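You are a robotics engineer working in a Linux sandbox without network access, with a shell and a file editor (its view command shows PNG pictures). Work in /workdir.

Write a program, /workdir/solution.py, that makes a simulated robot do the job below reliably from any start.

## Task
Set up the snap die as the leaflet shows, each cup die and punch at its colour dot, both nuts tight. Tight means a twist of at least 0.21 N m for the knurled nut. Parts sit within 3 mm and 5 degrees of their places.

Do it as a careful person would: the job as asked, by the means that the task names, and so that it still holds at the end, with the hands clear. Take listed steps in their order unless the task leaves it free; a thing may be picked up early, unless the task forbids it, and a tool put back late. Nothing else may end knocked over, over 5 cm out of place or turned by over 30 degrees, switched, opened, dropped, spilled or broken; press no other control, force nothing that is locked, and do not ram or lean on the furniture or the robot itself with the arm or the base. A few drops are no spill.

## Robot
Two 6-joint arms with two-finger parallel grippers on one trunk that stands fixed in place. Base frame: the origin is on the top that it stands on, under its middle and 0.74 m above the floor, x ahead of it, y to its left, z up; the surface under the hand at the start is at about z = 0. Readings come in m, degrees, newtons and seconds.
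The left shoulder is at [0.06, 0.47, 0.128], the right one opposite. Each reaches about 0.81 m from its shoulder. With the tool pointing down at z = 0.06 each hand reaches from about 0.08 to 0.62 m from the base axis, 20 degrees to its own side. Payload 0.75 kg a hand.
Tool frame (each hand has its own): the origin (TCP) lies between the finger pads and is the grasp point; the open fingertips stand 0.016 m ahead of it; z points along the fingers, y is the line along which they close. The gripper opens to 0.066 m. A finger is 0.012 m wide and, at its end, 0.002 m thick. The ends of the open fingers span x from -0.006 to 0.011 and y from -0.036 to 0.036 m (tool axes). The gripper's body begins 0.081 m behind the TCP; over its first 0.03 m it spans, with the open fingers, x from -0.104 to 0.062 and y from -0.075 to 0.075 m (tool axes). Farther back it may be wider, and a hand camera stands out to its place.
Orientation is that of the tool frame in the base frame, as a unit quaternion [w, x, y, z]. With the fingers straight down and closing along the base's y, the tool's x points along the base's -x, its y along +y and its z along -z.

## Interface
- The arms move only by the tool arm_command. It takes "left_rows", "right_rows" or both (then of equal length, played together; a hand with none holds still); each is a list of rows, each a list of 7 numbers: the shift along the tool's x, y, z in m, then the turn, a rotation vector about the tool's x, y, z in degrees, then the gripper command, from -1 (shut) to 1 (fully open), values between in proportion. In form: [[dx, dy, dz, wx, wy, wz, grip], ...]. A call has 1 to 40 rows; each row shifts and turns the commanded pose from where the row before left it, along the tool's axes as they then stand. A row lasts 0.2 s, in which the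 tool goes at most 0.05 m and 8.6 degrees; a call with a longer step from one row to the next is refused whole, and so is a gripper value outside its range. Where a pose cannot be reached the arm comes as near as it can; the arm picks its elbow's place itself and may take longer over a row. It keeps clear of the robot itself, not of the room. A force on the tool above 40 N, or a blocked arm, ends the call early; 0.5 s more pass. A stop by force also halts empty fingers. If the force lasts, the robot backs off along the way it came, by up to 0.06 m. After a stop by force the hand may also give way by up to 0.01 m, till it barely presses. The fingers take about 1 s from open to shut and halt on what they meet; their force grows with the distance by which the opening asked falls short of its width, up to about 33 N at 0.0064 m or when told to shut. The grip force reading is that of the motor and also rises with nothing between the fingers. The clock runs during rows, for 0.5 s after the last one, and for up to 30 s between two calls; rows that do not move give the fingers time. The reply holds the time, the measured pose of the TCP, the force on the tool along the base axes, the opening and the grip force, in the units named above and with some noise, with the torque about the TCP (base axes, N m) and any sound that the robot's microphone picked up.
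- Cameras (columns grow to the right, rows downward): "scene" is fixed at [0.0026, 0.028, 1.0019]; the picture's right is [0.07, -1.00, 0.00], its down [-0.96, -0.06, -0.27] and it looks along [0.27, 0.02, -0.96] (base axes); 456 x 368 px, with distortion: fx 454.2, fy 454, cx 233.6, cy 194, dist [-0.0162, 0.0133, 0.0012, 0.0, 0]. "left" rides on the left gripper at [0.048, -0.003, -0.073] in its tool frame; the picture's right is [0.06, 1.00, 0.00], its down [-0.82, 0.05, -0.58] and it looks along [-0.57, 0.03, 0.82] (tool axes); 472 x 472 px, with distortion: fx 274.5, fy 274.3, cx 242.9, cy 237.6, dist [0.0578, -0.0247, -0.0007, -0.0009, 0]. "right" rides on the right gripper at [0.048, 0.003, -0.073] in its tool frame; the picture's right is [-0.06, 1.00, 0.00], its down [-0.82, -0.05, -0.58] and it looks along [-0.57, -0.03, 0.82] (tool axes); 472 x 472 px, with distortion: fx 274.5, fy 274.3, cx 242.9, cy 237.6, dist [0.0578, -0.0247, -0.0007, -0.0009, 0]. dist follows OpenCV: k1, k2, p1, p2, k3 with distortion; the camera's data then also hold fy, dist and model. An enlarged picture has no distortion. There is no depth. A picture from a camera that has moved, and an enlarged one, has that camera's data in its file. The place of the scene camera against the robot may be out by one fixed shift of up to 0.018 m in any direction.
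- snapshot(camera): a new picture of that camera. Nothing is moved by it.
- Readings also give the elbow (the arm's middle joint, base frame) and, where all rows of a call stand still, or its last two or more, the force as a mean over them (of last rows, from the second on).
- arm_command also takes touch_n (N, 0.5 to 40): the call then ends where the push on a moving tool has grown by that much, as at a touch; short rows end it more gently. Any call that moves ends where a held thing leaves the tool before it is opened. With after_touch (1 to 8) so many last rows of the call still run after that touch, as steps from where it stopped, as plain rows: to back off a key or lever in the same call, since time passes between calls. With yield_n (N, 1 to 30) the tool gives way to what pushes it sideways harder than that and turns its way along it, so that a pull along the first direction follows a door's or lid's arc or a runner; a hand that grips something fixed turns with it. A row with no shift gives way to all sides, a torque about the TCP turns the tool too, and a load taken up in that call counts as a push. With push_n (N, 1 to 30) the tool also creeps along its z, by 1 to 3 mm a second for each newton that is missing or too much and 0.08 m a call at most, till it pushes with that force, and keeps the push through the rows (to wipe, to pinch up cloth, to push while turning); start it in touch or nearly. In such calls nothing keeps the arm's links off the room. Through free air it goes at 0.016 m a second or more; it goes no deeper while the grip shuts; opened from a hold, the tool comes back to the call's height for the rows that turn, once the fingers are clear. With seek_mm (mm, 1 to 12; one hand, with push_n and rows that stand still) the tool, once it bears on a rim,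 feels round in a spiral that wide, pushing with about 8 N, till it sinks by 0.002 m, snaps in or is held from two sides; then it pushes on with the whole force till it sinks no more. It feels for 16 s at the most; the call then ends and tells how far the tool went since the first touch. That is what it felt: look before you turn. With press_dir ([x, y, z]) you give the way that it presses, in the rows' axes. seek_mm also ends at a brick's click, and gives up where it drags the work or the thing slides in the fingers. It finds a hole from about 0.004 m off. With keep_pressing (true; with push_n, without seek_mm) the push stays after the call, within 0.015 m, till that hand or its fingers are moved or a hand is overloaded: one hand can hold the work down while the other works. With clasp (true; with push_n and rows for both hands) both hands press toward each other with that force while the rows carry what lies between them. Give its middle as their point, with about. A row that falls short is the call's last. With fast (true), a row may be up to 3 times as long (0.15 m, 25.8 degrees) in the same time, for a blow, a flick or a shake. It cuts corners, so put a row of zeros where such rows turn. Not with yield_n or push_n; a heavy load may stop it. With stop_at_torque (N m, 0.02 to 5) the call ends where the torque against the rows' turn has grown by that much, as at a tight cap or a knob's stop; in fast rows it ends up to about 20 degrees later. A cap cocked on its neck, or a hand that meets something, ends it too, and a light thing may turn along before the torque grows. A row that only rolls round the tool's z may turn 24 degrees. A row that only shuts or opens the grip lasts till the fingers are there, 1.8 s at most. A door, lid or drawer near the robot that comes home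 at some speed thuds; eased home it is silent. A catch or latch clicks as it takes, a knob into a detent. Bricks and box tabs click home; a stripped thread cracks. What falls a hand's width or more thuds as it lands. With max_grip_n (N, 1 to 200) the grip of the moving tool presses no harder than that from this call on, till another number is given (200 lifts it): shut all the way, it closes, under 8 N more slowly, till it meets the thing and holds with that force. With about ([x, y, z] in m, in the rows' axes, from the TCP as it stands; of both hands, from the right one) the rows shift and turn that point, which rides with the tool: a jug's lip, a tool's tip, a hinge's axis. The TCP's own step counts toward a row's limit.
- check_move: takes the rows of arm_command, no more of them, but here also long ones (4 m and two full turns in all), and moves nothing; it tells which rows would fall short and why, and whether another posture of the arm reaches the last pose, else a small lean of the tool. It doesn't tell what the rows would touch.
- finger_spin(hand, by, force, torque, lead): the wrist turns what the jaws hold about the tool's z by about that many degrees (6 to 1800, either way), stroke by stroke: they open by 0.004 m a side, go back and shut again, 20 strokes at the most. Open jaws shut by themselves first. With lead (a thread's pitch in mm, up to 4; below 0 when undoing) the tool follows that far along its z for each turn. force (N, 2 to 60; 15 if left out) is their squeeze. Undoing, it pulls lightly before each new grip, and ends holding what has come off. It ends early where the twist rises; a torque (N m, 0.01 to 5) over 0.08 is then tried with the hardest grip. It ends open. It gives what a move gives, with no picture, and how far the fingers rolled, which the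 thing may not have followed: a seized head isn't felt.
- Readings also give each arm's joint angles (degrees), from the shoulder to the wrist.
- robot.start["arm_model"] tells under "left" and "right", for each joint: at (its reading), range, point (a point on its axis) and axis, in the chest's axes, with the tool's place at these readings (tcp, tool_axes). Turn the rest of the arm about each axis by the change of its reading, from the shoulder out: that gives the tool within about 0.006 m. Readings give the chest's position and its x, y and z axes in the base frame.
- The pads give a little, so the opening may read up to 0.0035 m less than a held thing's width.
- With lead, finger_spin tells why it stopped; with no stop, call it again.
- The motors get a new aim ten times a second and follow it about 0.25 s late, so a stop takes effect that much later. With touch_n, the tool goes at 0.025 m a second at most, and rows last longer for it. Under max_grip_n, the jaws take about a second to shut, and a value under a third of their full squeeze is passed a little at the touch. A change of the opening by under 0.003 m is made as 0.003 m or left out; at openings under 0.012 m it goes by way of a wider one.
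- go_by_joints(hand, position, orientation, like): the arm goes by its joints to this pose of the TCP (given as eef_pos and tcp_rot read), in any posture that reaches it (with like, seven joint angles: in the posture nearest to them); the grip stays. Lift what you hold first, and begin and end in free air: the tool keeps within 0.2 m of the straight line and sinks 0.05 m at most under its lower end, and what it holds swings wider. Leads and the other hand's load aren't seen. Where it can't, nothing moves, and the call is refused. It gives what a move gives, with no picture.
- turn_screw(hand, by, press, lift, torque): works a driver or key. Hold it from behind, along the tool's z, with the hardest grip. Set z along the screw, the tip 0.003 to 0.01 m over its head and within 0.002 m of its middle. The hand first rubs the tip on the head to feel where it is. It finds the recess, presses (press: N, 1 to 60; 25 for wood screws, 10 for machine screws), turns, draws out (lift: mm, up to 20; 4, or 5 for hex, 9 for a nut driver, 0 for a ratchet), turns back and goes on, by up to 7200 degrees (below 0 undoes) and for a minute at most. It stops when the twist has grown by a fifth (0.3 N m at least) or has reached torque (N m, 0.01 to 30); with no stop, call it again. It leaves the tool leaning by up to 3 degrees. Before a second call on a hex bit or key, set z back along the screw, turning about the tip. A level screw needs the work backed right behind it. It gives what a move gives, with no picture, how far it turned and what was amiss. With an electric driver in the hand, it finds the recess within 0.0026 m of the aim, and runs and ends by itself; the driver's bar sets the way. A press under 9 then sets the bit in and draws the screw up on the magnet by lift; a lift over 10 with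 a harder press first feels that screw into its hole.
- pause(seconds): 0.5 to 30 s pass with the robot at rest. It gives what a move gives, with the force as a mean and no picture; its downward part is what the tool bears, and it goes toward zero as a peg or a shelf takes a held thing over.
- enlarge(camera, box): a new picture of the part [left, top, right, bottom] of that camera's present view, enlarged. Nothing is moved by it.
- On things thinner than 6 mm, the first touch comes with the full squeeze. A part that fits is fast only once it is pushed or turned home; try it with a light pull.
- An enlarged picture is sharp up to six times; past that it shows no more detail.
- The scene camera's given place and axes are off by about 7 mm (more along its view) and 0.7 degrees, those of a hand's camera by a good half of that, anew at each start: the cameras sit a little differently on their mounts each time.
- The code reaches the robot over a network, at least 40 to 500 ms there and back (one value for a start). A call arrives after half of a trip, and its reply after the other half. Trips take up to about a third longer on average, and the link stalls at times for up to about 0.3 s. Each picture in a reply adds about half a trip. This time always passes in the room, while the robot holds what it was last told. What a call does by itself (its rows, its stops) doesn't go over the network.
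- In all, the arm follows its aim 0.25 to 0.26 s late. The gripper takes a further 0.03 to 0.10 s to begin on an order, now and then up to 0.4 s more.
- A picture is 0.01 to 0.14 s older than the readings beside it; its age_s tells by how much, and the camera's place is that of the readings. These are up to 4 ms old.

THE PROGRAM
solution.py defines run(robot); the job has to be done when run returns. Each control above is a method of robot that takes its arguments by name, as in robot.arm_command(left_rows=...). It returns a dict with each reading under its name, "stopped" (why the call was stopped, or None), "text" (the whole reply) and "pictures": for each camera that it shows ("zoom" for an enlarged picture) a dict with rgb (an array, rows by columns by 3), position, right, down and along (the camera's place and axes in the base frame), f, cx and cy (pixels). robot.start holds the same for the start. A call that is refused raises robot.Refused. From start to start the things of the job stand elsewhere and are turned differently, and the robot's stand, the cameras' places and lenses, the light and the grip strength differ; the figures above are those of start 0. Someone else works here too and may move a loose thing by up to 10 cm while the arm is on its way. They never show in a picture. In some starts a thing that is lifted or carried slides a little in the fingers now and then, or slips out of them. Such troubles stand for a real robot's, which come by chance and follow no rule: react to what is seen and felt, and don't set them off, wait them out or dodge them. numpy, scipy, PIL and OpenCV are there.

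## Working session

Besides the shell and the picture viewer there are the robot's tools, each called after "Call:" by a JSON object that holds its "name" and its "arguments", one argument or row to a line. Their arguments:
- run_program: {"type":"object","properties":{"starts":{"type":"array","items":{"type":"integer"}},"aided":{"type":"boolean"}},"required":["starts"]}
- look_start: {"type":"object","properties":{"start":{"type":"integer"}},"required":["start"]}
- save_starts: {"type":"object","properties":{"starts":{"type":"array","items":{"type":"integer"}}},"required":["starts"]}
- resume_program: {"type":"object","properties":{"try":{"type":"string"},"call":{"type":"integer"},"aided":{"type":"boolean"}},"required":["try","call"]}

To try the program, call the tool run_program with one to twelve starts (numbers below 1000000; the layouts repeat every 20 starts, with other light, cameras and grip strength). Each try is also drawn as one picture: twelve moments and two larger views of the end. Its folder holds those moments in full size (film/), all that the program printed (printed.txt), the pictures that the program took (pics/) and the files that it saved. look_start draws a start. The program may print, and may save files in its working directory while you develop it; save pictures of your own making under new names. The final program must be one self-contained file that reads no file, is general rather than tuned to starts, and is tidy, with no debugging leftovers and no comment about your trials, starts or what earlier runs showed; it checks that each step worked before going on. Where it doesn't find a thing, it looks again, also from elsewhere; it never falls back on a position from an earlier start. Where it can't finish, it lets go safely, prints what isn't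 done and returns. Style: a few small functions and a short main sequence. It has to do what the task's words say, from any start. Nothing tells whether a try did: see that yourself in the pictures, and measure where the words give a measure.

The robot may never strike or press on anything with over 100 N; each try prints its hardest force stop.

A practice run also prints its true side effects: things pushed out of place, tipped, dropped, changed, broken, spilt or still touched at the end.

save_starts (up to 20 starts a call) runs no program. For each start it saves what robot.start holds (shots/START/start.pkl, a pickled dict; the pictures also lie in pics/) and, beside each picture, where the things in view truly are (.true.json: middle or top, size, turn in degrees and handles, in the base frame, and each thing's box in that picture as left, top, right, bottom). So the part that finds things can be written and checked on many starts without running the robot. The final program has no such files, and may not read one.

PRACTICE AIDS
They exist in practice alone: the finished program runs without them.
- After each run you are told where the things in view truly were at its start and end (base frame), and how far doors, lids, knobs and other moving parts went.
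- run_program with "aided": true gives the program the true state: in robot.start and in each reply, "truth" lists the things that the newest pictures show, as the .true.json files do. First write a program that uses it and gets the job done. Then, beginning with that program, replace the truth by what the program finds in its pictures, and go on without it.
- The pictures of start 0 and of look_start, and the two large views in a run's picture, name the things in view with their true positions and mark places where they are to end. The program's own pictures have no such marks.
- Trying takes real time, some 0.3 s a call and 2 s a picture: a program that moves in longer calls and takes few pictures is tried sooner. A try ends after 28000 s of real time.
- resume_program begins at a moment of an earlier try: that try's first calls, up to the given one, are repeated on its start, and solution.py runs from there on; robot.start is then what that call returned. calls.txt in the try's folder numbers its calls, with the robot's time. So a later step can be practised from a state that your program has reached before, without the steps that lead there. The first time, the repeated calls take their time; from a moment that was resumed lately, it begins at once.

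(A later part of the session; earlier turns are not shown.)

```bash
cd /workdir; cat src/e_arm.py src/f_plan.py src/g_bench.py
```

```text
# ---------------------------------------------------------------- the arm

FULL_OPENING, CRUISING_HEIGHT = 66, 126

# Friction keeps each joint behind its command by its play; the shoulder's play and sag grow with the reach.
PLAY, SHOULDER_PLAY, SHOULDER_SAG = np.array([.13, .45, .45, .15, .28, .15]), .0017, -.0018
LEAST_REVERSAL = np.array([.03, .08, .06, .08, .08, .1])
# For exact work each joint backs off, comes in its usual way and stops a little short.
USUAL_WAYS = np.array([1, 1, 1, -1, -1, 1])
BACK_OFF, SHORT = np.array([(.3, .8, .5, .4, .45, .6), (.06, .15, .12, .1, .1, .2)])


class Trouble(Exception):
    """A step has not worked out."""


def hand_points(opening):
    """Points on the fingers and the hand's body in the tool frame, and the room that each should keep."""
    points = []
    for z in (16, 10, 3, -5, -15, -27, -40, -55, -70):
        back = min(16 - z, 68)
        xs = np.linspace(min(-3, -1.5 - .34 * back), max(9, 8.1 + .22 * back), 3 if z > -20 else 5)
        points += product(xs, np.outer((1, -1), opening / 2 + np.array([.05 * back, 2.4 + .4 * back])).ravel(), [z])
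    points += product((-25, 0, 25), np.linspace(-76, 76, 13), (-81, -108))
    points += product((42, 53, 64), (-12, 0, 12), (-74, -96))
    points += product((-104, -82, -60), (-25, 0, 25), (-105, -150))
    points += product((-40, 40), (-40, 0, 40), (-140, -180, -220))
    points = np.array(points)
    return points, np.clip((10 - points[:, 2]) * .08, 0, 7)


def camera_pose(picture):
    axes = np.array([picture[name] for name in ("right", "down", "along")]).T
    return pose_of(Rotation.from_matrix(axes).as_matrix(), 1000 * np.array(picture["position"]))


class Arm:
    """One arm with its hand and camera. Poses given to it and by it are true ones, in the world frame;
    its readings and its aim, the pose last commanded, are in the base frame."""

    def __init__(self, robot, side):
        self.robot, self.side, self.sign = robot, side, 1 if side == "left" else -1
        self.shoulder = 1000 * np.add(robot.start["arm_model"][side]["point"][1], robot.start["chest position"])
        self.calibration = Calibration(self.shoulder)
        self.take_in(robot.start)
        self.aim, self.ways, self.trim = self.reading, np.zeros(6), np.zeros(6)
        self.mount, self.white = inv(self.reading) @ camera_pose(robot.start["pictures"][side]), 1
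        self.jaws, self.held, self.grasp, self.first_grasp = FULL_OPENING, None, None, None

    def take_in(self, reply):
        axes = Rotation.from_quat(np.roll(reply[f"{self.side}_tcp_rot"], -1)).as_matrix()
        self.reading = pose_of(axes, 1000 * np.array(reply[f"{self.side}_eef_pos"]))
        self.angles = joints_for(self.shoulder, self.reading)
        self.opening = 1000 * reply[f"{self.side}_grip_width"]
        self.reply = reply  #D

    def pose(self):
        return self.calibration.true_pose(self.reading)

    def angles_for(self, pose):
        return joints_for(self.shoulder, self.calibration.reading_for(pose))

    def reading_at(self, angles):
        return links_for(self.shoulder, angles)[-1]

    def strain(self, pose):
        """How awkward the pose is for this arm: 0 when easy, infinite when out of reach."""
        angles = joints_for(self.shoulder, self.calibration.rough_reading(pose))
        spare = np.minimum(angles - JOINT_LOW, JOINT_HIGH - angles)
        return np.inf if spare.min() < 0 else (ramp(spare, np.array([20, 12, 35, 50, 12, 30]), 0) ** 2).sum()

    def send(self, steps, **options):
        """Plays the steps and keeps track of the aim; tells whether they ran to their end."""
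        grip = 2 * self.jaws / FULL_OPENING - 1
        for first in range(0, len(steps), 40):
            rows = [[*map(float, np.r_[step[:3] / 1000, step[3:], grip])] for step in steps[first:first + 40]]
            reply = self.robot.arm_command(**{f"{self.side}_rows": rows}, **options)
            self.take_in(reply)
            for step in steps[first:first + 40]:
                self.aim = self.aim @ motion(step)
            if reply["stopped"] or "seek_mm" in options:
                touched = "row's line" in str(reply["stopped"])
                self.aim = shift(z=self.reading[2, 3] - self.aim[2, 3]) @ self.aim if touched else self.reading
                self.ways = np.zeros(6)
                return False
        return True

    def lead(self, angles):
        """How far each joint's command has to run ahead of it."""
        shoulder = np.eye(6)[1] * norm((self.reading_at(angles)[:3, 3] - self.shoulder)[:2])
        return self.trim + SHOULDER_SAG * shoulder + self.ways * (PLAY + SHOULDER_PLAY * shoulder)

    def follow(self, *legs, **options):
        """Follows the legs, each a list of joint angles. Where a joint reverses, its command leaps the play."""
        last, furthest, commands = self.angles, self.angles, []
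        for leg in legs:
            for index, angles in enumerate(leg):
                ways = np.where(abs(angles - furthest) > LEAST_REVERSAL, np.sign(angles - furthest), self.ways)
                furthest = np.where((angles - furthest) * ways > 0, angles, furthest)
                leap, self.ways = index == 0 and (ways != self.ways).any(), ways
                commands += [place + self.lead(place) for place in [last] * int(leap) + [angles]]
                last = angles
        aims = [self.aim]
        for command in commands:
            aims += between(aims[-1], self.reading_at(command), 48, 8.3)
        return self.send([amounts_of(inv(a) @ b) for a, b in zip(aims, aims[1:])], **options)

    def leg(self, start, end, stride=25):
        """The joint angles along the straight line between two sets of them."""
        return [joints_for(self.shoulder, reading)
                for reading in between(self.reading_at(start), self.reading_at(end), stride, 7)]

    def line(self, goal, stride=25, **options):
        return self.follow(self.leg(self.angles, self.angles_for(goal), stride), **options)

    def approach(self, goal, *legs):
        """Goes along the legs and then straight to the goal, the joints ending in their usual ways."""
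        away, near = self.angles_for(goal) - USUAL_WAYS * np.array([BACK_OFF, SHORT])
        self.finish(*legs, self.leg(legs[-1][-1] if legs else self.angles, away), [(away + 3 * near) / 4, near])

    def finish(self, *legs):
        """Follows legs that end in free air, and learns from where the joints come to rest."""
        if not self.follow(*legs):
            self.check_grip()
            raise Trouble("the arm was stopped on its way")
        self.trim = self.trim + joints_for(self.shoulder, self.aim) - self.angles - self.lead(self.angles)

    def reach(self, goal, point=(0, 0, 0), within=.6):
        """Brings the tool, and above all this point of it, to the goal: by forward nudges where they can do it."""
        def miss(angles):
            return gap(self.reading_at(angles) @ shift(*point), wanted) * (1, 1, .4, .6, .6, .8)

        wanted = self.calibration.reading_for(goal) @ shift(*point)
        for _ in range(7):
            error = miss(self.angles)
            if norm(error) < within:
                break
            effects = np.array([error - miss(self.angles + way * .1) for way in np.diag(USUAL_WAYS)]).T * 10
            advance = nnls(np.vstack([effects, .3 * np.eye(6)]), np.r_[error, np.zeros(6)])[0]
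            if (self.ways == USUAL_WAYS).all() and advance.max() < 1 and norm(error - effects @ advance) < .8 * within:
                self.finish([self.angles + USUAL_WAYS * advance])
            else:
                self.approach(goal)
            note("  reach", error, advance, "->", miss(self.angles), quiet=True)  #D

    def lowest(self, pose):
        points = hand_points(FULL_OPENING)[0]
        if self.held:
            points = np.vstack([points, apply(self.grasp, self.held.points)])
        return apply(pose, points)[:, 2].min()

    def raised(self, pose):
        """The pose moved straight up toward the cruising height, as far as the arm reaches."""
        for rise in np.arange(CRUISING_HEIGHT - self.lowest(pose), 0, -8):
            if self.strain(shift(z=rise) @ pose) < np.inf:
                return shift(z=rise) @ pose
        return pose

    def travel(self, goal, jaws=None):
        """Rises, sets the jaws, goes over everything by the joints and comes down to the goal."""
        if jaws not in (None, self.jaws):
            if self.lowest(self.pose()) < CRUISING_HEIGHT - 10:
                self.line(self.raised(self.pose()), 35)
            self.jaws = jaws
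        first, last = (self.angles_for(self.raised(pose)) for pose in (self.pose(), goal))
        over = np.linspace(first, last, 30)
        for angles in over:
            reading = self.reading_at(angles)
            missing = max(0, CRUISING_HEIGHT - self.lowest(self.calibration.true_pose(reading)))
            angles[1] -= np.degrees(missing / norm((reading[:3, 3] - self.shoulder)[:2]))
        poses = [self.reading_at(angles) for angles in over]
        legs = [amounts_of(inv(a) @ b) for a, b in zip(poses, poses[1:])]
        marks = np.cumsum([0] + [max(norm(leg[:3]) / (30 if self.held else 40), norm(leg[3:]) / 7.5, 1e-6) for leg in legs])
        stops = np.linspace(0, marks[-1], int(marks[-1]) + 2)[1:]
        self.approach(goal, self.leg(self.angles, over[0], 30),
                      np.array([np.interp(stops, marks, column) for column in over.T]).T)

    def roll(self, angle, stride=23.9, **options):
        """Turns the wrist's last joint alone."""
        count, self.ways[5] = int(abs(angle) / stride) + 1, np.sign(angle)
        return self.send([np.r_[np.zeros(5), angle / count]] * count, **options)

    def set_jaws(self, opening):
        self.jaws = opening
        self.send([np.zeros(6)])

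    def fits_jaws(self, part):
        return part.width - 5 < self.opening < part.width + 6

    def check_grip(self):
        if self.held and not self.fits_jaws(self.held):
            raise Trouble("it slipped out of the fingers")

    def picture(self):
        picture = self.robot.snapshot(camera=self.side)["pictures"][self.side]
        return dict(picture, reading=self.reading, opening=self.opening)

    def view_of(self, picture):
        tool = self.calibration.true_pose(picture["reading"])
        view = View(picture, tool @ self.mount, self.white)
        view.mask_fingers(tool, picture["opening"])
        return view


# ---------------------------------------------------------------- choosing grips

PICK_SPARE, RELEASE_SPARE = 14, 10
Hold = namedtuple("Hold", "cost tool pose")
Move = namedtuple("Move", "cost arm pick place to_seat")


def grips_on(part):
    """Tool poses in the part's frame, each under a name; grips of one name sit alike in the hand."""
    pinch, pitches = shift(x=-3, z=-12), np.arange(-180, 180, 7.5)
    if part.body.round:
        sides = [(0, turn(z=spin)) for spin in range(0, 360, 10)]
    else:
        rolls = {"edge guide": (0, 90), "punch plate": (0, 15, -15)}[part.kind]
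        sides = [((roll, spin), turn(y=roll) @ turn(z=spin)) for roll in rolls for spin in (90, -90)]
    return ([(name, pitch) for name, _ in sides for pitch in pitches],
            np.array([shift(z=part.grip_level) @ side @ turn(y=180 - pitch) @ pinch
                      for _, side in sides for pitch in pitches]))


def holds_at(arm, part, pose, things, rise, spare):
    """The best hold under each grip's name for this arm on the part at pose. The hand has to reach it and the
    rise above it, and to be clear of the things on its way down, with the jaws wider than the part by spare."""
    names, grips = grips_on(part)
    facing, options, holds = arm.reading[:3, 1], [], {}
    for name, tool in zip(names, pose @ grips):
        if tool[2, 2] < -.62 and abs(tool[2, 1]) < .45:
            tool = shift(z=min(3, 5 * abs(tool[2, 0]))) @ tool
            cost = max(arm.strain(tool), arm.strain(shift(z=rise) @ tool))
            cost += 5 * (1 + tool[2, 2]) + 4 * tool[2, 1] ** 2 + 3 * max(0, tool[2, 0]) + .05 * (1 - tool[:3, 1] @ facing)
            options.append((cost, name, tool))
    points, room = hand_points(part.width + spare)
    for cost, name, tool in sorted(options, key=lambda option: option[0]):
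        if cost < (holds[name].cost if name in holds else np.inf):
            cloud = apply(tool, points) + np.outer((0, 14, 30, 55, 85), (0, 0, 1))[:, None]
            clear = (distances(things, cloud) - room).min()
            above = (cloud[0, :, 2] - room).min() - floor_under(tool[:3, 3])
            cost += 3 * ramp(clear, 7, -3) ** 2 + 3 * (clear < 0)
            if clear > -3 and above > 0 and cost < (holds[name].cost if name in holds else np.inf):
                holds[name] = Hold(cost, tool, pose)
    return holds


def best_holds(tables):
    """Joins tables of holds, keeping the best under each name."""
    return dict(sorted((entry for table in tables for entry in table.items()), key=lambda entry: -entry[1].cost))


def seat_holds(arm, part, seat, things):
    ways = [np.eye(4)] if part.body.round else [np.eye(4), turn(z=180)]
    if part.kind in ("spring", "edge guide"):
        ways += [part.tilted(way, y=180) for way in ways]
    rise = part.entry_level - part.seat_level + 15
    holds = best_holds(holds_at(arm, part, shift(z=5) @ seat @ way, things, rise, RELEASE_SPARE) for way in ways)
    return {(side, pitch): hold for (side, pitch), hold in holds.items() if not (part.kind == "punch plate" and side[0])}


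def resting_places(part, things):
    """Free places on the board to put the part down on, in each of the ways that could help."""
    headings = [turn(z=yaw) for yaw in range(0, 360, 45)]
    if part.body.round:
        lying = [heading @ turn(y=83 if part.kind == "punch" else 90) for heading in headings]
        attitudes = [np.eye(4)] + (lying if slant(part.pose) > 45 else [])
    elif 45 < slant(part.pose) < 135:
        attitudes = [yaw @ turn(x=end) for yaw in headings for end in (90, -90)] + headings
    else:
        upper = turn(y=180 * (slant(part.pose) > 90))
        attitudes = [yaw @ turn(y=roll) @ upper for yaw in headings
                     for roll in (0, 15, -15)[:3 if abs(part.pose[2, 0]) > .14 else 1]]
    for attitude, side in product(attitudes, (-120, 0, 120)):
        poses = [shift(x, y, BOARD_TOP - part.bottom(attitude)) @ shift(*-part.middle(attitude)[:2])
                 @ attitude for x in (-100, -80, -60, 75) for y in range(side - 45, side + 46, 15)]
        clear = distances(things, np.array([apply(pose, part.points) for pose in poses])).min(1)
        merit = np.minimum(clear, 38) - [abs(pose[1, 3] - side) * .1 + abs(pose[0, 3] + 85) * .03 for pose in poses]
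        if clear[merit.argmax()] > 14:
            yield poses[merit.argmax()]


def cheapest(starts, ends, extra, to_seat):
    """The cheapest move of one arm with one grip from a table of holds to another."""
    return min((Move(hold.cost + ends[arm][name].cost + extra, arm, hold, ends[arm][name], to_seat)
                for arm in starts for name, hold in starts[arm].items() if name in ends[arm]),
               key=lambda move: move.cost, default=Move(np.inf, None, None, None, False))


def plan(arms, part, seat, things):
    """The next move toward the seat: straight there, or by way of a place where the part can be taken anew."""
    def holds(pose):
        return {arm: holds_at(arm, part, pose, things, 35, PICK_SPARE) for arm in arms}

    here, seats = holds(part.pose), {arm: seat_holds(arm, part, seat, things) for arm in arms}
    moves = [cheapest(here, seats, 0, True)]
    if moves[0].cost > 2.5:
        stops = [holds(pose) for pose in resting_places(part, things)]
        onward = [cheapest(stop, seats, 0, True).cost for stop in stops]
        onward = [min([cost] + [cheapest(stop, other, 2.5 + rest, False).cost for other, rest in zip(stops, onward)])
                  for stop, cost in zip(stops, onward)]
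        moves += [cheapest(here, stop, 2.5 + rest, False) for stop, rest in zip(stops, onward)]
    return min(moves, key=lambda move: move.cost)


# ---------------------------------------------------------------- looking at the bench

# Places (x, y, z, heading, lean) of the left hand; the right hand takes their mirror images.
PARKING = (-90, 370, 200, -30, 0)
BOLSTER_LOOKS = [(-45, 130, 200, -55, 0), (50, 90, 160, -130, 0), (-10, 70, 150, -80, 10), (10, 70, 150, -10, -10)]
SURVEY_LOOKS = [(-140, 100, 210, 0, -15), (-140, 220, 170, -100, -15), (60, 300, 170, -60, -15),
                (-40, 260, 170, 0, -10), (-100, 300, 170, 20, -15), (-40, 320, 170, -130, 0)]
FURTHER_LOOKS = [(-150, 300, 190, 0, 0), (-170, 330, 170, -100, 0), (80, 220, 170, -150, 0), (60, 140, 170, -20, 0),
                 (-120, 120, 170, -140, 0), (-190, 200, 190, -40, 0)]
COLOURS = ("red", "yellow", "green")


class Bench:
    """What is known of the scene: the die as far as it is built, its pose, the loose parts and the arms."""

    def __init__(self, robot):
        self.arms = [Arm(robot, side) for side in ("left", "right")]
        self.die, self.base, self.parked, self.dots = list(BOLSTER), np.eye(4), set(), {}
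        self.loose = ([Part("punch plate", "dark"), Part("edge guide", "yellow")]
                      + [Part("spring", "blue") for _ in POST_YS] + [Part("punch", colour) for colour in COLOURS]
                      + [Part("nut", "yellow") for _ in POST_YS] + [Part("cup die", colour) for colour in COLOURS])

    def loose_things(self, but=None):
        return [(part.solids, part.pose) for part in self.loose if part is not but and part.pose is not None]

    def things(self, but=None):
        return SURROUNDINGS + [(HOLDERS, np.eye(4)), (self.die, self.base)] + self.loose_things(but)

    def covered(self, view, but=None):
        for solids, pose in self.things(but):
            view.cover(solids, pose)
        return view

    def clearance(self, poses, jaws):
        points, room = hand_points(jaws)
        return (distances(self.things(), np.array([apply(pose, points) for pose in poses])) - room).min()

    def go(self, arm, goal, jaws):
        """Moves the empty hand: straight if that is short and clear, else over everything."""
        self.make_way_for(arm)
        path = between(arm.pose(), goal, 10, 5)
        if len(path) < 12 and self.clearance(path, max(jaws, arm.jaws)) > 2 and max(map(arm.strain, path)) < np.inf:
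            arm.jaws = jaws
            arm.approach(goal)
        else:
            arm.travel(goal, jaws)

    def visit(self, arm, goal):
        """Goes to a pose high above everything; tells whether the hand got there."""
        for _ in range(2):
            try:
                arm.travel(goal, FULL_OPENING)
                return True
            except Trouble as trouble:
                print(f"{arm.side} arm: {trouble}")
        return False

    def park(self, arm):
        if arm not in self.parked and self.visit(arm, mirrored(arm, PARKING)):
            self.parked.add(arm)

    def make_way_for(self, arm):
        self.park(self.arms[arm.side == "left"])
        self.parked.discard(arm)

    def picture_from(self, arm, goal):
        self.make_way_for(arm)
        self.visit(arm, goal)
        return arm.picture()

    def learn_from(self, arm, picture, search=False):
        """Improves the arm's calibration if the picture shows enough of the die."""
        view = arm.view_of(picture)
        fits = [fit_edges([view], self.die, np.eye(4), np.repeat((5, 1.5), 3))] + ([search_bolster(view)] if search else [])
        fit = max(fits, key=lambda fit: fit.merit)
        note("learn", arm.side, fit.share, fit.merit, amounts_of(fit.pose), quiet=True)  #D
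        if fit.share > .45 and fit.merit > 40:
            arm.calibration.learn(picture["reading"], inv(fit.pose) @ view.camera @ inv(arm.mount), fit.information)

    def calibrate(self, arm):
        """Looks at the bolster from several sides; returns the pictures."""
        pictures = []
        for spot in BOLSTER_LOOKS + FURTHER_LOOKS[3:]:
            if len(arm.calibration.sightings) < len(BOLSTER_LOOKS):
                pictures.append(self.picture_from(arm, mirrored(arm, spot)))
                self.learn_from(arm, pictures[-1], search=True)
        if len(arm.calibration.sightings) < 3:
            raise Trouble("the bolster was not found")
        arm.mount = fit_fingers(pictures, arm.mount, arm.opening)
        arm.calibration.sightings.clear()
        for picture in pictures:
            self.learn_from(arm, picture, search=True)
        grey = np.array(list(product((10, 15, 35), (-60, -20, 0, 20, 60), [BOLSTER_TOP])), float)
        shades = np.vstack([sample(view.rgb, view.pixels(grey)[None])[0][view.shows(grey)]
                            for view in map(arm.view_of, pictures)])
        arm.white = np.median(shades / shades.mean(1, keepdims=True), 0)
        return pictures

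    def take_bearings(self, arm, view):
        """Refits the die's pose, for it is loose and may creep; tells whether the view shows enough of it."""
        for solids, pose in self.loose_things() + ([(arm.held.solids, arm.pose() @ arm.grasp)] if arm.held else []):
            view.cover(solids, pose)
        starts = [np.eye(4), shift(x=3), shift(x=-3), shift(y=3), shift(y=-3), turn(z=3), turn(z=-3)]
        level = shift(z=-self.base[2, 3]) @ self.base
        fit = max((fit_edges([view], self.die, level @ start, (2, 2, 1, .05, .05, 1)) for start in starts),
                  key=lambda fit: fit.merit - 2 * norm(amounts_of(inv(self.base) @ fit.pose)))
        note("die", fit.share, fit.merit, amounts_of(fit.pose)); shot(view, self.die, fit.pose, "die")  #D
        if fit.share > .4 and fit.merit > 15:
            self.base = shift(*fit.pose[:3, 3]) @ turn(z=amounts_of(fit.pose)[5])
        return fit.share > .4 and fit.merit > 15

    def read_dots(self, views):
        """Gives each colour the hole whose dot shows it."""
        dots = np.array([(DOT_X, y, BOLSTER_TOP) for y in DIE_YS], float)
        votes = {colour: sum(sample(view.paint(colour), view.pixels(dots)[None])[0] * view.shows(dots)
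                             for view in views) for colour in COLOURS}
        order = max(permutations(range(3)), key=lambda order: sum(votes[c][i] for c, i in zip(COLOURS, order)))
        self.dots = {colour: DIE_YS[index] for colour, index in zip(COLOURS, order)}

    def find(self, views):
        """Gives poses to the missing parts that the views show, the surest first."""
        missing = [part for part in self.loose if part.pose is None]
        views = [self.covered(view) for view in views]
        kinds = {part.name: part for part in missing}
        found = [(sighting, name) for name, part in kinds.items() for sighting in sightings(views, part)]
        for (score, pose), name in sorted(found, key=lambda entry: -entry[0].score):
            part = next((part for part in missing if part.name == name and part.pose is None), None)
            if part and score > .33 and overlap_in(views, part, pose) > .33:
                part.pose = pose
                for view in views:
                    view.cover(part.solids, pose, 2, 30)
                note("find", name, score, truth_error(self, part, pose), quiet=True)  #D

    def survey(self):
        """Calibrates both arms, reads the colour dots and finds the parts."""
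        pictures = []
        for arm in self.arms:
            taken = self.calibrate(arm)
            for spot in SURVEY_LOOKS:
                taken.append(self.picture_from(arm, mirrored(arm, spot)))
                self.learn_from(arm, taken[-1])
            pictures += [(arm, picture) for picture in taken]
        views = [arm.view_of(picture) for arm, picture in pictures]
        self.read_dots(views)
        self.find(views)

    def search(self, part):
        """Looks for a part that is not where it was: around its last place, then all over."""
        arms = sorted(self.arms, key=lambda arm: -arm.sign * part.last_place[1])
        near = [shift(*part.last_place[:2], 170) @ turn(z=heading) @ shift(x=-back) @ hand_pose((0, 0, 0), 0, -10)
                for heading, back in product((0, -70, 70, 140, -140), (10, 60))]
        rounds = [(arm, sorted((pose for pose in near if arm.strain(pose) < 1.5 and self.clearance([pose], FULL_OPENING) > 8),
                               key=arm.strain)[:6:2]) for arm in arms]
        rounds += [(arm, [mirrored(arm, spot) for spot in spots]) for arm, spots in
                   product(arms, (SURVEY_LOOKS + BOLSTER_LOOKS[:2], FURTHER_LOOKS + BOLSTER_LOOKS[2:]))]
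        for arm, poses in rounds:
            if part.pose is None:
                self.find([arm.view_of(self.picture_from(arm, pose)) for pose in poses])
        if part.pose is None:
            raise Trouble("it was not found")


def mirrored(arm, spot):
    x, y, z, heading, lean = spot
    return hand_pose((x, y * arm.sign, z), heading * arm.sign, lean)
```

```bash
cd /workdir; cat src/h_job.py dev.py build.py
```

```text
# ---------------------------------------------------------------- handling a part

NUT_GRIP_HEIGHT = 20.5


def close_views(bench, arm, part, tool, jaws):
    """Views of the part from behind and above the hold at tool, one after the other."""
    for back, up, swing in ((35, 45, 0), (35, 55, 50), (35, 55, -50), (35, 90, 0), (0, 45, 0), (0, 90, 40)):
        pose = moved(tool, np.r_[back * tool[:2, 0], up, 0, 0, 0])
        pose = shift(*tool[:3, 3]) @ turn(z=swing) @ shift(*-tool[:3, 3]) @ pose
        if arm.strain(pose) < np.inf and bench.clearance([shift(z=z) @ pose for z in (0, 25, 50)], jaws) > 6:
            bench.go(arm, pose, jaws)
            yield arm.view_of(arm.picture())


def inspect(bench, arm, part, tool):
    """Takes a close look at the part; if it isn't there, sees whether it lies nearby."""
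    views = []
    for view in close_views(bench, arm, part, tool, FULL_OPENING):
        views.append(bench.covered(view, part))
        kept = track(view, part, 10)
        found = max([kept._replace(score=kept.score + .06)] + sightings([view], part, part.middle(), 45),
                    key=lambda sighting: sighting.score)
        note("inspect", found.score, kept.score, truth_error(bench, part, settled(view, part, found.pose))); shot(view, part, found.pose, "inspect")  #D
        if found.score > .55:
            part.pose = settled(view, part, found.pose)
            return
        if len(views) == 3 or len(views) == 2 and found.score < .25:
            break
    part.pose = None
    bench.find(views)
    raise Trouble("it is not where it was")


def pick_up(bench, arm, part, hold):
    bench.go(arm, shift(z=24) @ hold.tool, part.width + PICK_SPARE)
    view = bench.covered(arm.view_of(arm.picture()), part)
    found = track(view, part, 6)
    note("track", found.score, truth_error(bench, part, settled(view, part, found.pose))); shot(view, part, found.pose, "track")  #D
    if found.score > .45:
        part.pose = settled(view, part, found.pose)
    elif found.score < .2:
        raise Trouble("it is not under the hand")
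    change = shift(*part.middle() - part.middle(hold.pose)) if part.body.round else part.pose @ inv(hold.pose)
    tool, pose = change @ hold.tool, change @ hold.pose
    arm.reach(shift(z=14) @ tool, (3, 0, 12), .9)
    if not arm.line(shift(z=1) @ tool, 6, touch_n=12):
        raise Trouble("the fingers met something")
    note("grasp", gap(arm.pose(), tool))  #D
    if gap(arm.pose(), tool)[2] < -2:
        arm.line(tool)
    grasp = inv(arm.pose()) @ pose
    centred = (inv(tool) @ pose @ shift(z=part.grip_level))[:3, :3], apply(grasp, (0, 0, part.grip_level)) * (1, 0, 1)
    arm.set_jaws(0)
    if not arm.fits_jaws(part):
        arm.set_jaws(part.width + PICK_SPARE)
        raise Trouble("the grip missed")
    arm.held, part.pose = part, None
    arm.grasp = arm.first_grasp = pose_of(*centred) @ shift(z=-part.grip_level)
    arm.line(shift(z=30) @ arm.pose(), 10)
    note("lifted", arm.opening, amounts_of(arm.grasp)[:3])  #D
    arm.check_grip()


def measure_grasp(arm, view):
    """Sees how the held part sits between the fingers: as it was taken, slid down, or swung."""
    part, tool = arm.held, arm.pose()
    taken = tool @ arm.first_grasp
    pinch = pose_of(hand_pose((0, 0, 0), np.degrees(np.arctan2(-tool[0, 1], tool[1, 1])))[:3, :3],
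                    apply(taken, (0, 0, part.grip_level)))
    fits = []
    for swing, slide in [(0, slide) for slide in range(-4, 17, 4)] + list(product((-24, -16, -8, 8, 16, 24), (-5, 0, 5))):
        if part.body.round or abs(swing) < 10:
            start = pinch @ motion((0, 0, slide, 0, swing, 0)) @ inv(pinch) @ taken
            doubt = np.array((1, .3, 2, .5, 1.2, .5) if part.body.round else (1.5, .3, 2, 3, 3, .7))
            fit = fit_edges([view], part.solids, start, doubt * np.where(swing, (2, 1, 1, 1, 3, 1), 1), (5, 3, 2, 2), pinch)
            fits.append(fit._replace(merit=fit.merit * (.8 if swing else .92 if slide else 1)))
    fit = max(fits, key=lambda fit: fit.merit)
    note("inhand", fit.share, fit.merit, amounts_of(inv(pinch) @ fit.pose @ inv(taken) @ pinch)); shot(view, part, fit.pose, "inhand")  #D
    if fit.share > .3:
        arm.grasp = inv(tool) @ fit.pose


def held_at(arm, attitude, place):
    """The tool's pose that has the held part at this place, in this attitude."""
    return pose_of(attitude[:3, :3], place) @ inv(arm.grasp)


def foot_level(arm):
    return arm.held.bottom(arm.pose() @ arm.grasp)


def line_up(bench, arm, attitude, place):
    """Brings the held part over a place on the die, by sight."""
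    def goal(up=0, back=0):
        return bench.base @ held_at(arm, attitude, place + (-back, 0, up))

    if arm.held.kind == "punch plate":
        arm.travel(goal(20, 55))
        bench.take_bearings(arm, arm.view_of(arm.picture()))
    arm.travel(goal(12))
    for _ in range(4):
        view = arm.view_of(arm.picture())
        measure_grasp(arm, view)
        bench.take_bearings(arm, view)
        error = gap(arm.pose() @ arm.grasp, goal() @ arm.grasp)
        note("lineup", error, truth_held(bench, arm))  #D
        if norm(error * (1, 1, .3, .5, .5, .8)) < 1:
            break
        if error[2] > 4 or norm(error[3:]) > 4:
            arm.approach(goal(10))
        arm.reach(goal(), arm.grasp[:3, 3])
        arm.check_grip()


def lower(arm, level, force):
    """Moves straight down till the held part's foot is at the level or touches something."""
    arm.line(shift(z=level - foot_level(arm)) @ arm.pose(), 5, touch_n=force)
    note("lower", arm.reply["stopped"] is not None, (arm.pose() @ arm.grasp)[:3, 3], np.array(arm.reply[arm.side + "_wrist_force"]))  #D
    arm.check_grip()


def feel_in(arm):
    arm.send([np.zeros(6)] * 2, push_n=10, seek_mm=4, press_dir=list(map(float, -arm.pose()[2, :3])))
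    note("seek", (arm.pose() @ arm.grasp)[:3, 3], other_text(arm.reply)[:150])  #D
    arm.check_grip()


def let_go(arm):
    part = arm.held
    part.pose, arm.held = arm.pose() @ arm.grasp, None
    arm.set_jaws(part.width + RELEASE_SPARE)
    arm.line(shift(z=30) @ arm.pose(), 15)


def insert(bench, arm, attitude, seat):
    """Lowers the held part onto its seat; tells whether it went on. Where it meets a rim it feels its way in,
    or, being long enough to swing in the fingers, tries again a little to one side."""
    part = arm.held
    for x, y in ((0, 0), (0, 0), (1.3, 0), (-1.3, 0), (0, 1.3), (0, -1.3)):
        line_up(bench, arm, attitude, np.array([seat[0] + x, seat[1] + y, part.entry_level + 5]))
        lower(arm, bench.base[2, 3] + part.release_level, 8)
        for _ in range(2):
            if foot_level(arm) > part.caught_level and part.kind != "punch":
                feel_in(arm)
            elif part.caught_level < foot_level(arm) < part.entry_level - 4:
                lower(arm, bench.base[2, 3] + part.release_level, 12)
        if foot_level(arm) <= part.caught_level:
            return True
    return False


def set_down(arm, goal):
    arm.travel(shift(z=25) @ goal @ inv(arm.grasp))
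    measure_grasp(arm, arm.view_of(arm.picture()))
    arm.reach(shift(z=7) @ goal @ inv(arm.grasp), within=1)
    lower(arm, arm.held.bottom(goal) - 2, 6)
    let_go(arm)


def is_seated(bench, arm, part, seat):
    """Looks whether the part sits at its seat, all the way down. If not, its pose is what was seen of it."""
    found = Sighting(0, None)
    for view in islice(close_views(bench, arm, part, shift(z=-30) @ arm.pose(), arm.jaws), 3):
        bench.take_bearings(arm, copy.deepcopy(view))
        bench.covered(view, part)
        place = bench.base @ shift(*seat)
        fit = max((fit_edges([view], part.solids, shift(z=up) @ place, (.4, .4, 3, .7, .7, .7)) for up in (0, 4, 8, 14)),
                  key=lambda fit: fit.merit - .2 * norm(fit.pose[:3, 3] - place[:3, 3]))
        found, error = rate([view], part, fit), gap(place, fit.pose)
        note("seated", fit.share, found.score, error, truth_error(bench, part, place)); shot(view, part, fit.pose, "seated")  #D
        if found.score + fit.share > .8 and norm(error[:2]) < 2.5 and error[2] < 2.5:
            return True
    part.pose = found.pose if found.score > .4 else None
    return False


def stroke(arm, nut, over, angle, squeeze, **options):
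    """Takes a fresh grip on the nut and turns it; tells whether the twist rose and ended the stroke."""
    arm.set_jaws(nut.width + PICK_SPARE)
    arm.roll(-angle / 2 - arm.angles[5])
    arm.reach(over @ turn(z=arm.angles[5] - arm.angles_for(over)[5]), within=1.1)
    arm.set_jaws(nut.width - squeeze)
    if abs(arm.opening - nut.width) > 3:
        raise Trouble("the grip missed it on its post")
    note("  grip", gap(arm.pose(), over)[:3], arm.opening, arm.reply[arm.side + "_gripper_force"], np.array(arm.reply[arm.side + "_ft_torque"]) * 100)  #D
    done = arm.roll(angle, **options)
    note("stroke", arm.angles[5] + angle / 2, arm.reply["stopped"], gap(arm.pose(), over)[:3], arm.opening, np.array(arm.reply[arm.side + "_ft_torque"]) * 100, np.array(arm.reply[arm.side + "_wrist_force"]))  #D
    return not done


def tighten(bench, nut, seat):
    """Runs the nut down with a light grip and twists it tight with a hard one; returns the arm that did it."""
    def over(arm):
        pose = bench.base @ hand_pose(np.add(seat, (0, 0, NUT_GRIP_HEIGHT)), 0)
        return pose @ turn(z=-arm.angles_for(pose)[5])

    arm = min(bench.arms, key=lambda arm: arm.strain(over(arm)))
    bench.go(arm, shift(z=25) @ over(arm), nut.width + PICK_SPARE)
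    bench.take_bearings(arm, arm.view_of(arm.picture()))
    arm.reach(over(arm), within=1.1)
    try:
        for strokes in (8, 2, 2, 2, 2):
            any(stroke(arm, nut, over(arm), 300, 4, stop_at_torque=.1) for _ in range(strokes))
            if all(stroke(arm, nut, over(arm), 100, nut.width, stride=3, stop_at_torque=.3) for _ in range(2)):
                return arm
        raise Trouble("it did not get tight")
    finally:
        arm.set_jaws(nut.width + RELEASE_SPARE)
        arm.line(shift(z=30) @ arm.pose(), 15)


def move_once(bench, part, seat):
    """Takes the part one move nearer to its seat; tells whether it sits there now."""
    move = plan(bench.arms, part, bench.base @ shift(*seat), bench.things(part))
    if move.arm:
        inspect(bench, move.arm, part, move.pick.tool)
    else:
        place = part.middle()
        arm = bench.arms[int(place[1] < 0)]
        inspect(bench, arm, part, hand_pose(place + (0, 0, 20), -60 * arm.sign))
    move = plan(bench.arms, part, bench.base @ shift(*seat), bench.things(part))
    if not move.arm:
        raise Trouble("there is no way to take it and bring it to its place")
    arm = move.arm
    note("move", arm.side, move.to_seat, move.cost, move.pick.tool[:3, 3], move.pick.tool[2, :3], move.place.tool[:3, 3])  #D
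    goal = pose_of((move.place.tool @ inv(move.pick.tool) @ move.pick.pose)[:3, :3], move.place.pose[:3, 3])
    pick_up(bench, arm, part, move.pick)
    if not move.to_seat:
        set_down(arm, goal)
        return False
    if not insert(bench, arm, inv(bench.base) @ goal, seat):
        set_down(arm, move.pick.pose)
        raise Trouble("it did not go in")
    let_go(arm)
    if part.kind == "nut":
        arm = tighten(bench, part, seat)
    if not is_seated(bench, arm, part, seat):
        raise Trouble("it does not sit right")
    return True


def free_hands(bench):
    """After a trouble: notes where a part was lost, and puts down what a hand still holds."""
    for arm in bench.arms:
        if arm.held and arm.fits_jaws(arm.held):
            arm.line(shift(z=-foot_level(arm)) @ arm.pose(), 5, touch_n=6)
            let_go(arm)
        elif arm.held:
            arm.held.last_place, arm.held = arm.pose()[:3, 3], None


def install(bench, part, x, y):
    seat = np.array([x, y, part.seat_level], float)
    for _ in range(9):
        try:
            if part.pose is None:
                bench.search(part)
            part.last_place = part.middle()
            note("==", part.name, part.last_place)  #D
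            if move_once(bench, part, seat):
                bench.loose.remove(part)
                bench.die += [solid.shifted(seat) for solid in part.solids]
                return
        except Trouble as trouble:
            print(f"{part.name}: {trouble}")
            note("TROUBLE", trouble)  #D
            free_hands(bench)
    raise Trouble(f"the {part.name} is not in its place")


def steps(bench):
    """The leaflet's steps in their order: each part with its place."""
    def parts(kind):
        return sorted((part for part in bench.loose if part.kind == kind),
                      key=lambda part: 0 if part.pose is None else -part.pose[1, 3])

    return ([(part, DIE_X, bench.dots[part.colour]) for part in parts("cup die")]
            + [(parts("edge guide")[0], PIN_X, 0)]
            + [(part, DIE_X, y) for part, y in zip(parts("spring"), POST_YS)]
            + [(parts("punch plate")[0], DIE_X, 0)]
            + [(part, DIE_X, bench.dots[part.colour]) for part in parts("punch")]
            + [(part, DIE_X, y) for part, y in zip(parts("nut"), POST_YS)])


def run(robot):
    try: return run_(watch(robot))  #D
    except Exception: note("CRASH", traceback.format_exc()); print("CRASH", traceback.format_exc()[-300:]); return  #D
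    finally: finish()  #D
def run_(robot):  #D
    bench = Bench(robot)
    DEV["bench"] = bench  #D
    try:
        bench.survey()
        for part, x, y in steps(bench):
            if part.kind == DEV.get("stop"): break  #D
            if part.kind not in DEV.get("only", part.kind): continue  #D
            install(bench, part, x, y)
        print("The snap die is set up.")
    except Trouble as trouble:
        print(f"Not finished: {trouble}.")
    for arm in bench.arms:
        bench.park(arm)

# ---- development helpers
import pickle, time, traceback
np.set_printoptions(precision=1, suppress=True, linewidth=200)
DEV = dict(calls=[], t=0, truth=None, shots=0, log=[])
def note(*a, quiet=False):
    f = lambda x: '%.2f' % x if isinstance(x, (float, np.floating)) else '[' + ' '.join('%.1f' % v for v in x) + ']' if isinstance(x, np.ndarray) else str(x)
    line = '%d/%.0f ' % (len(DEV['calls']), DEV['t']) + ' '.join(map(f, a))
    if DEV.get('replay'): print(line)
    else: open('log.txt', 'a').write(line + '\n')
def other_text(r):
    return ' / '.join(l for l in r['text'].split('\n') if not l.startswith(('left_', 'right_', 'time_s', 'chest', 'left joints', 'right joints')))
class Watch:
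    def __init__(s, robot): s.robot = robot; s.start = robot.start; s.Refused = robot.Refused; DEV['start'] = robot.start; s.keep(robot.start)
    def keep(s, r):
        DEV['t'] = r.get('time_s', DEV['t'])
        T = r.get('truth'); T = (T['things'] if isinstance(T, dict) else T) or []
        if T and r.get('pictures'):
            DEV['truth'] = T
            for t in T:
                if t['name'] == 'die bolster' and 'B' not in DEV: DEV['B'] = np.array(t['centre']) * [1000, 1000, 0]
    def __getattr__(s, name):
        def call(**k):
            r = getattr(s.robot, name)(**k); s.keep(r)
            c = dict(r); c['pictures'] = {n: dict(p, rgb=cv2.imencode('.jpg', p['rgb'], [1, 97, cv2.IMWRITE_JPEG_SAMPLING_FACTOR, cv2.IMWRITE_JPEG_SAMPLING_FACTOR_444])[1]) for n, p in r.get('pictures', {}).items()}
            DEV['calls'].append((name, k, c))
            if name == 'arm_command' and (other_text(r) or r['stopped']) and 'seek_mm' not in k and 'touch_n' not in k: note('  >>', r['stopped'], other_text(r)[:300])
            if len(DEV['calls']) % 100 == 0: finish()
            return r
        return call
def watch(robot): return Watch(robot)
def finish():
    if not DEV.get('replay'): pickle.dump((DEV['start'], DEV['calls']), open('calls.pkl', 'wb'))
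NM = {'cup die': 'cup die', 'punch': 'snap punch', 'nut': 'knurled nut', 'spring': 'die spring', 'edge guide': 'edge guide', 'punch plate': 'punch plate'}
HT = {'cup die': 25, 'punch': 50, 'spring': 45, 'nut': 14, 'edge guide': 14, 'punch plate': 16}
def truth_error(bench, part, pose):
    c = apply(pose, (0, 0, HT[part.kind] / 2)); T = [t for t in DEV['truth'] or [] if t['name'] == NM[part.kind]]
    if not T or 'B' not in DEV: return 'at(%.0f %.0f %.0f) t%.0f' % (*c, slant(pose))
    t = min(T, key=lambda t: norm(np.array(t['centre']) * 1000 - DEV['B'] - c))
    return 'E(%.1f %.1f %.1f) t%.0f:%d' % (*(c - np.array(t['centre']) * 1000 + DEV['B']), slant(pose), t['tilt'])
def truth_held(bench, arm): return truth_error(bench, arm.held, arm.pose() @ arm.grasp)
def shot(view, part, pose, tag):
    solids = getattr(part, 'solids', part); n = len(DEV['calls'])
    if not len(visible_edges(view, solids, pose)[0]): im = cv2.resize(np.uint8(view.rgb[::-1, ::-1, ::-1]), (400, 400))
    else: im = overlay(view, [(solids, pose)], 3, pad=25, size=400)
    cv2.putText(im, f'{n} {tag}', (3, 16), 0, .6, (0, 0, 255), 2)
    cv2.imwrite(DEV.get('replay', '') + f's{n:04d}_{tag}.jpg', im)
def overlay(view,items,scale=3,box=None,pad=12,size=None):
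    im=cv2.resize(np.uint8(view.rgb[...,::-1]),None,fx=scale,fy=scale,interpolation=cv2.INTER_CUBIC); U=[]
    for k,(solids,pose) in enumerate(items):
        P,_=visible_edges(view,solids,pose)
        if not len(P): continue
        u=view.pixels(apply(pose,P)); U.append(u)
        for p in u: cv2.circle(im,tuple(np.int32(((p+.5)*scale-.5)*16)),14,[(255,0,255),(255,255,0),(0,0,255)][k%3],-1,cv2.LINE_AA,4)
    if box is None and U:
        U=np.vstack(U); c=(U.min(0)+U.max(0))/2; r=(U.max(0)-U.min(0)).max()/2+pad; box=[*(c-r),*(c+r)]
    if box is not None:
        x0,y0,x1,y1=np.int32(np.array(box)*scale); b=400*scale
        im=cv2.copyMakeBorder(im,b,b,b,b,cv2.BORDER_CONSTANT)[y0+b:y1+b,x0+b:x1+b]
    im=im[::-1,::-1].copy()
    return cv2.resize(im,(size,size),interpolation=cv2.INTER_AREA) if size else im
# build.py dev|final [python lines for dev]
import sys,glob,re
s=''.join(open(f).read() for f in sorted(glob.glob('/workdir/src/*.py')))
if sys.argv[1]=='final': s=''.join(l for l in s.splitlines(True) if not l.rstrip().endswith('#D'))
else: s+=open('/workdir/dev.py').read()+'\n'.join(sys.argv[2:])+'\n'
open('/workdir/solution.py','w').write(s); compile(s,'solution.py','exec')
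```

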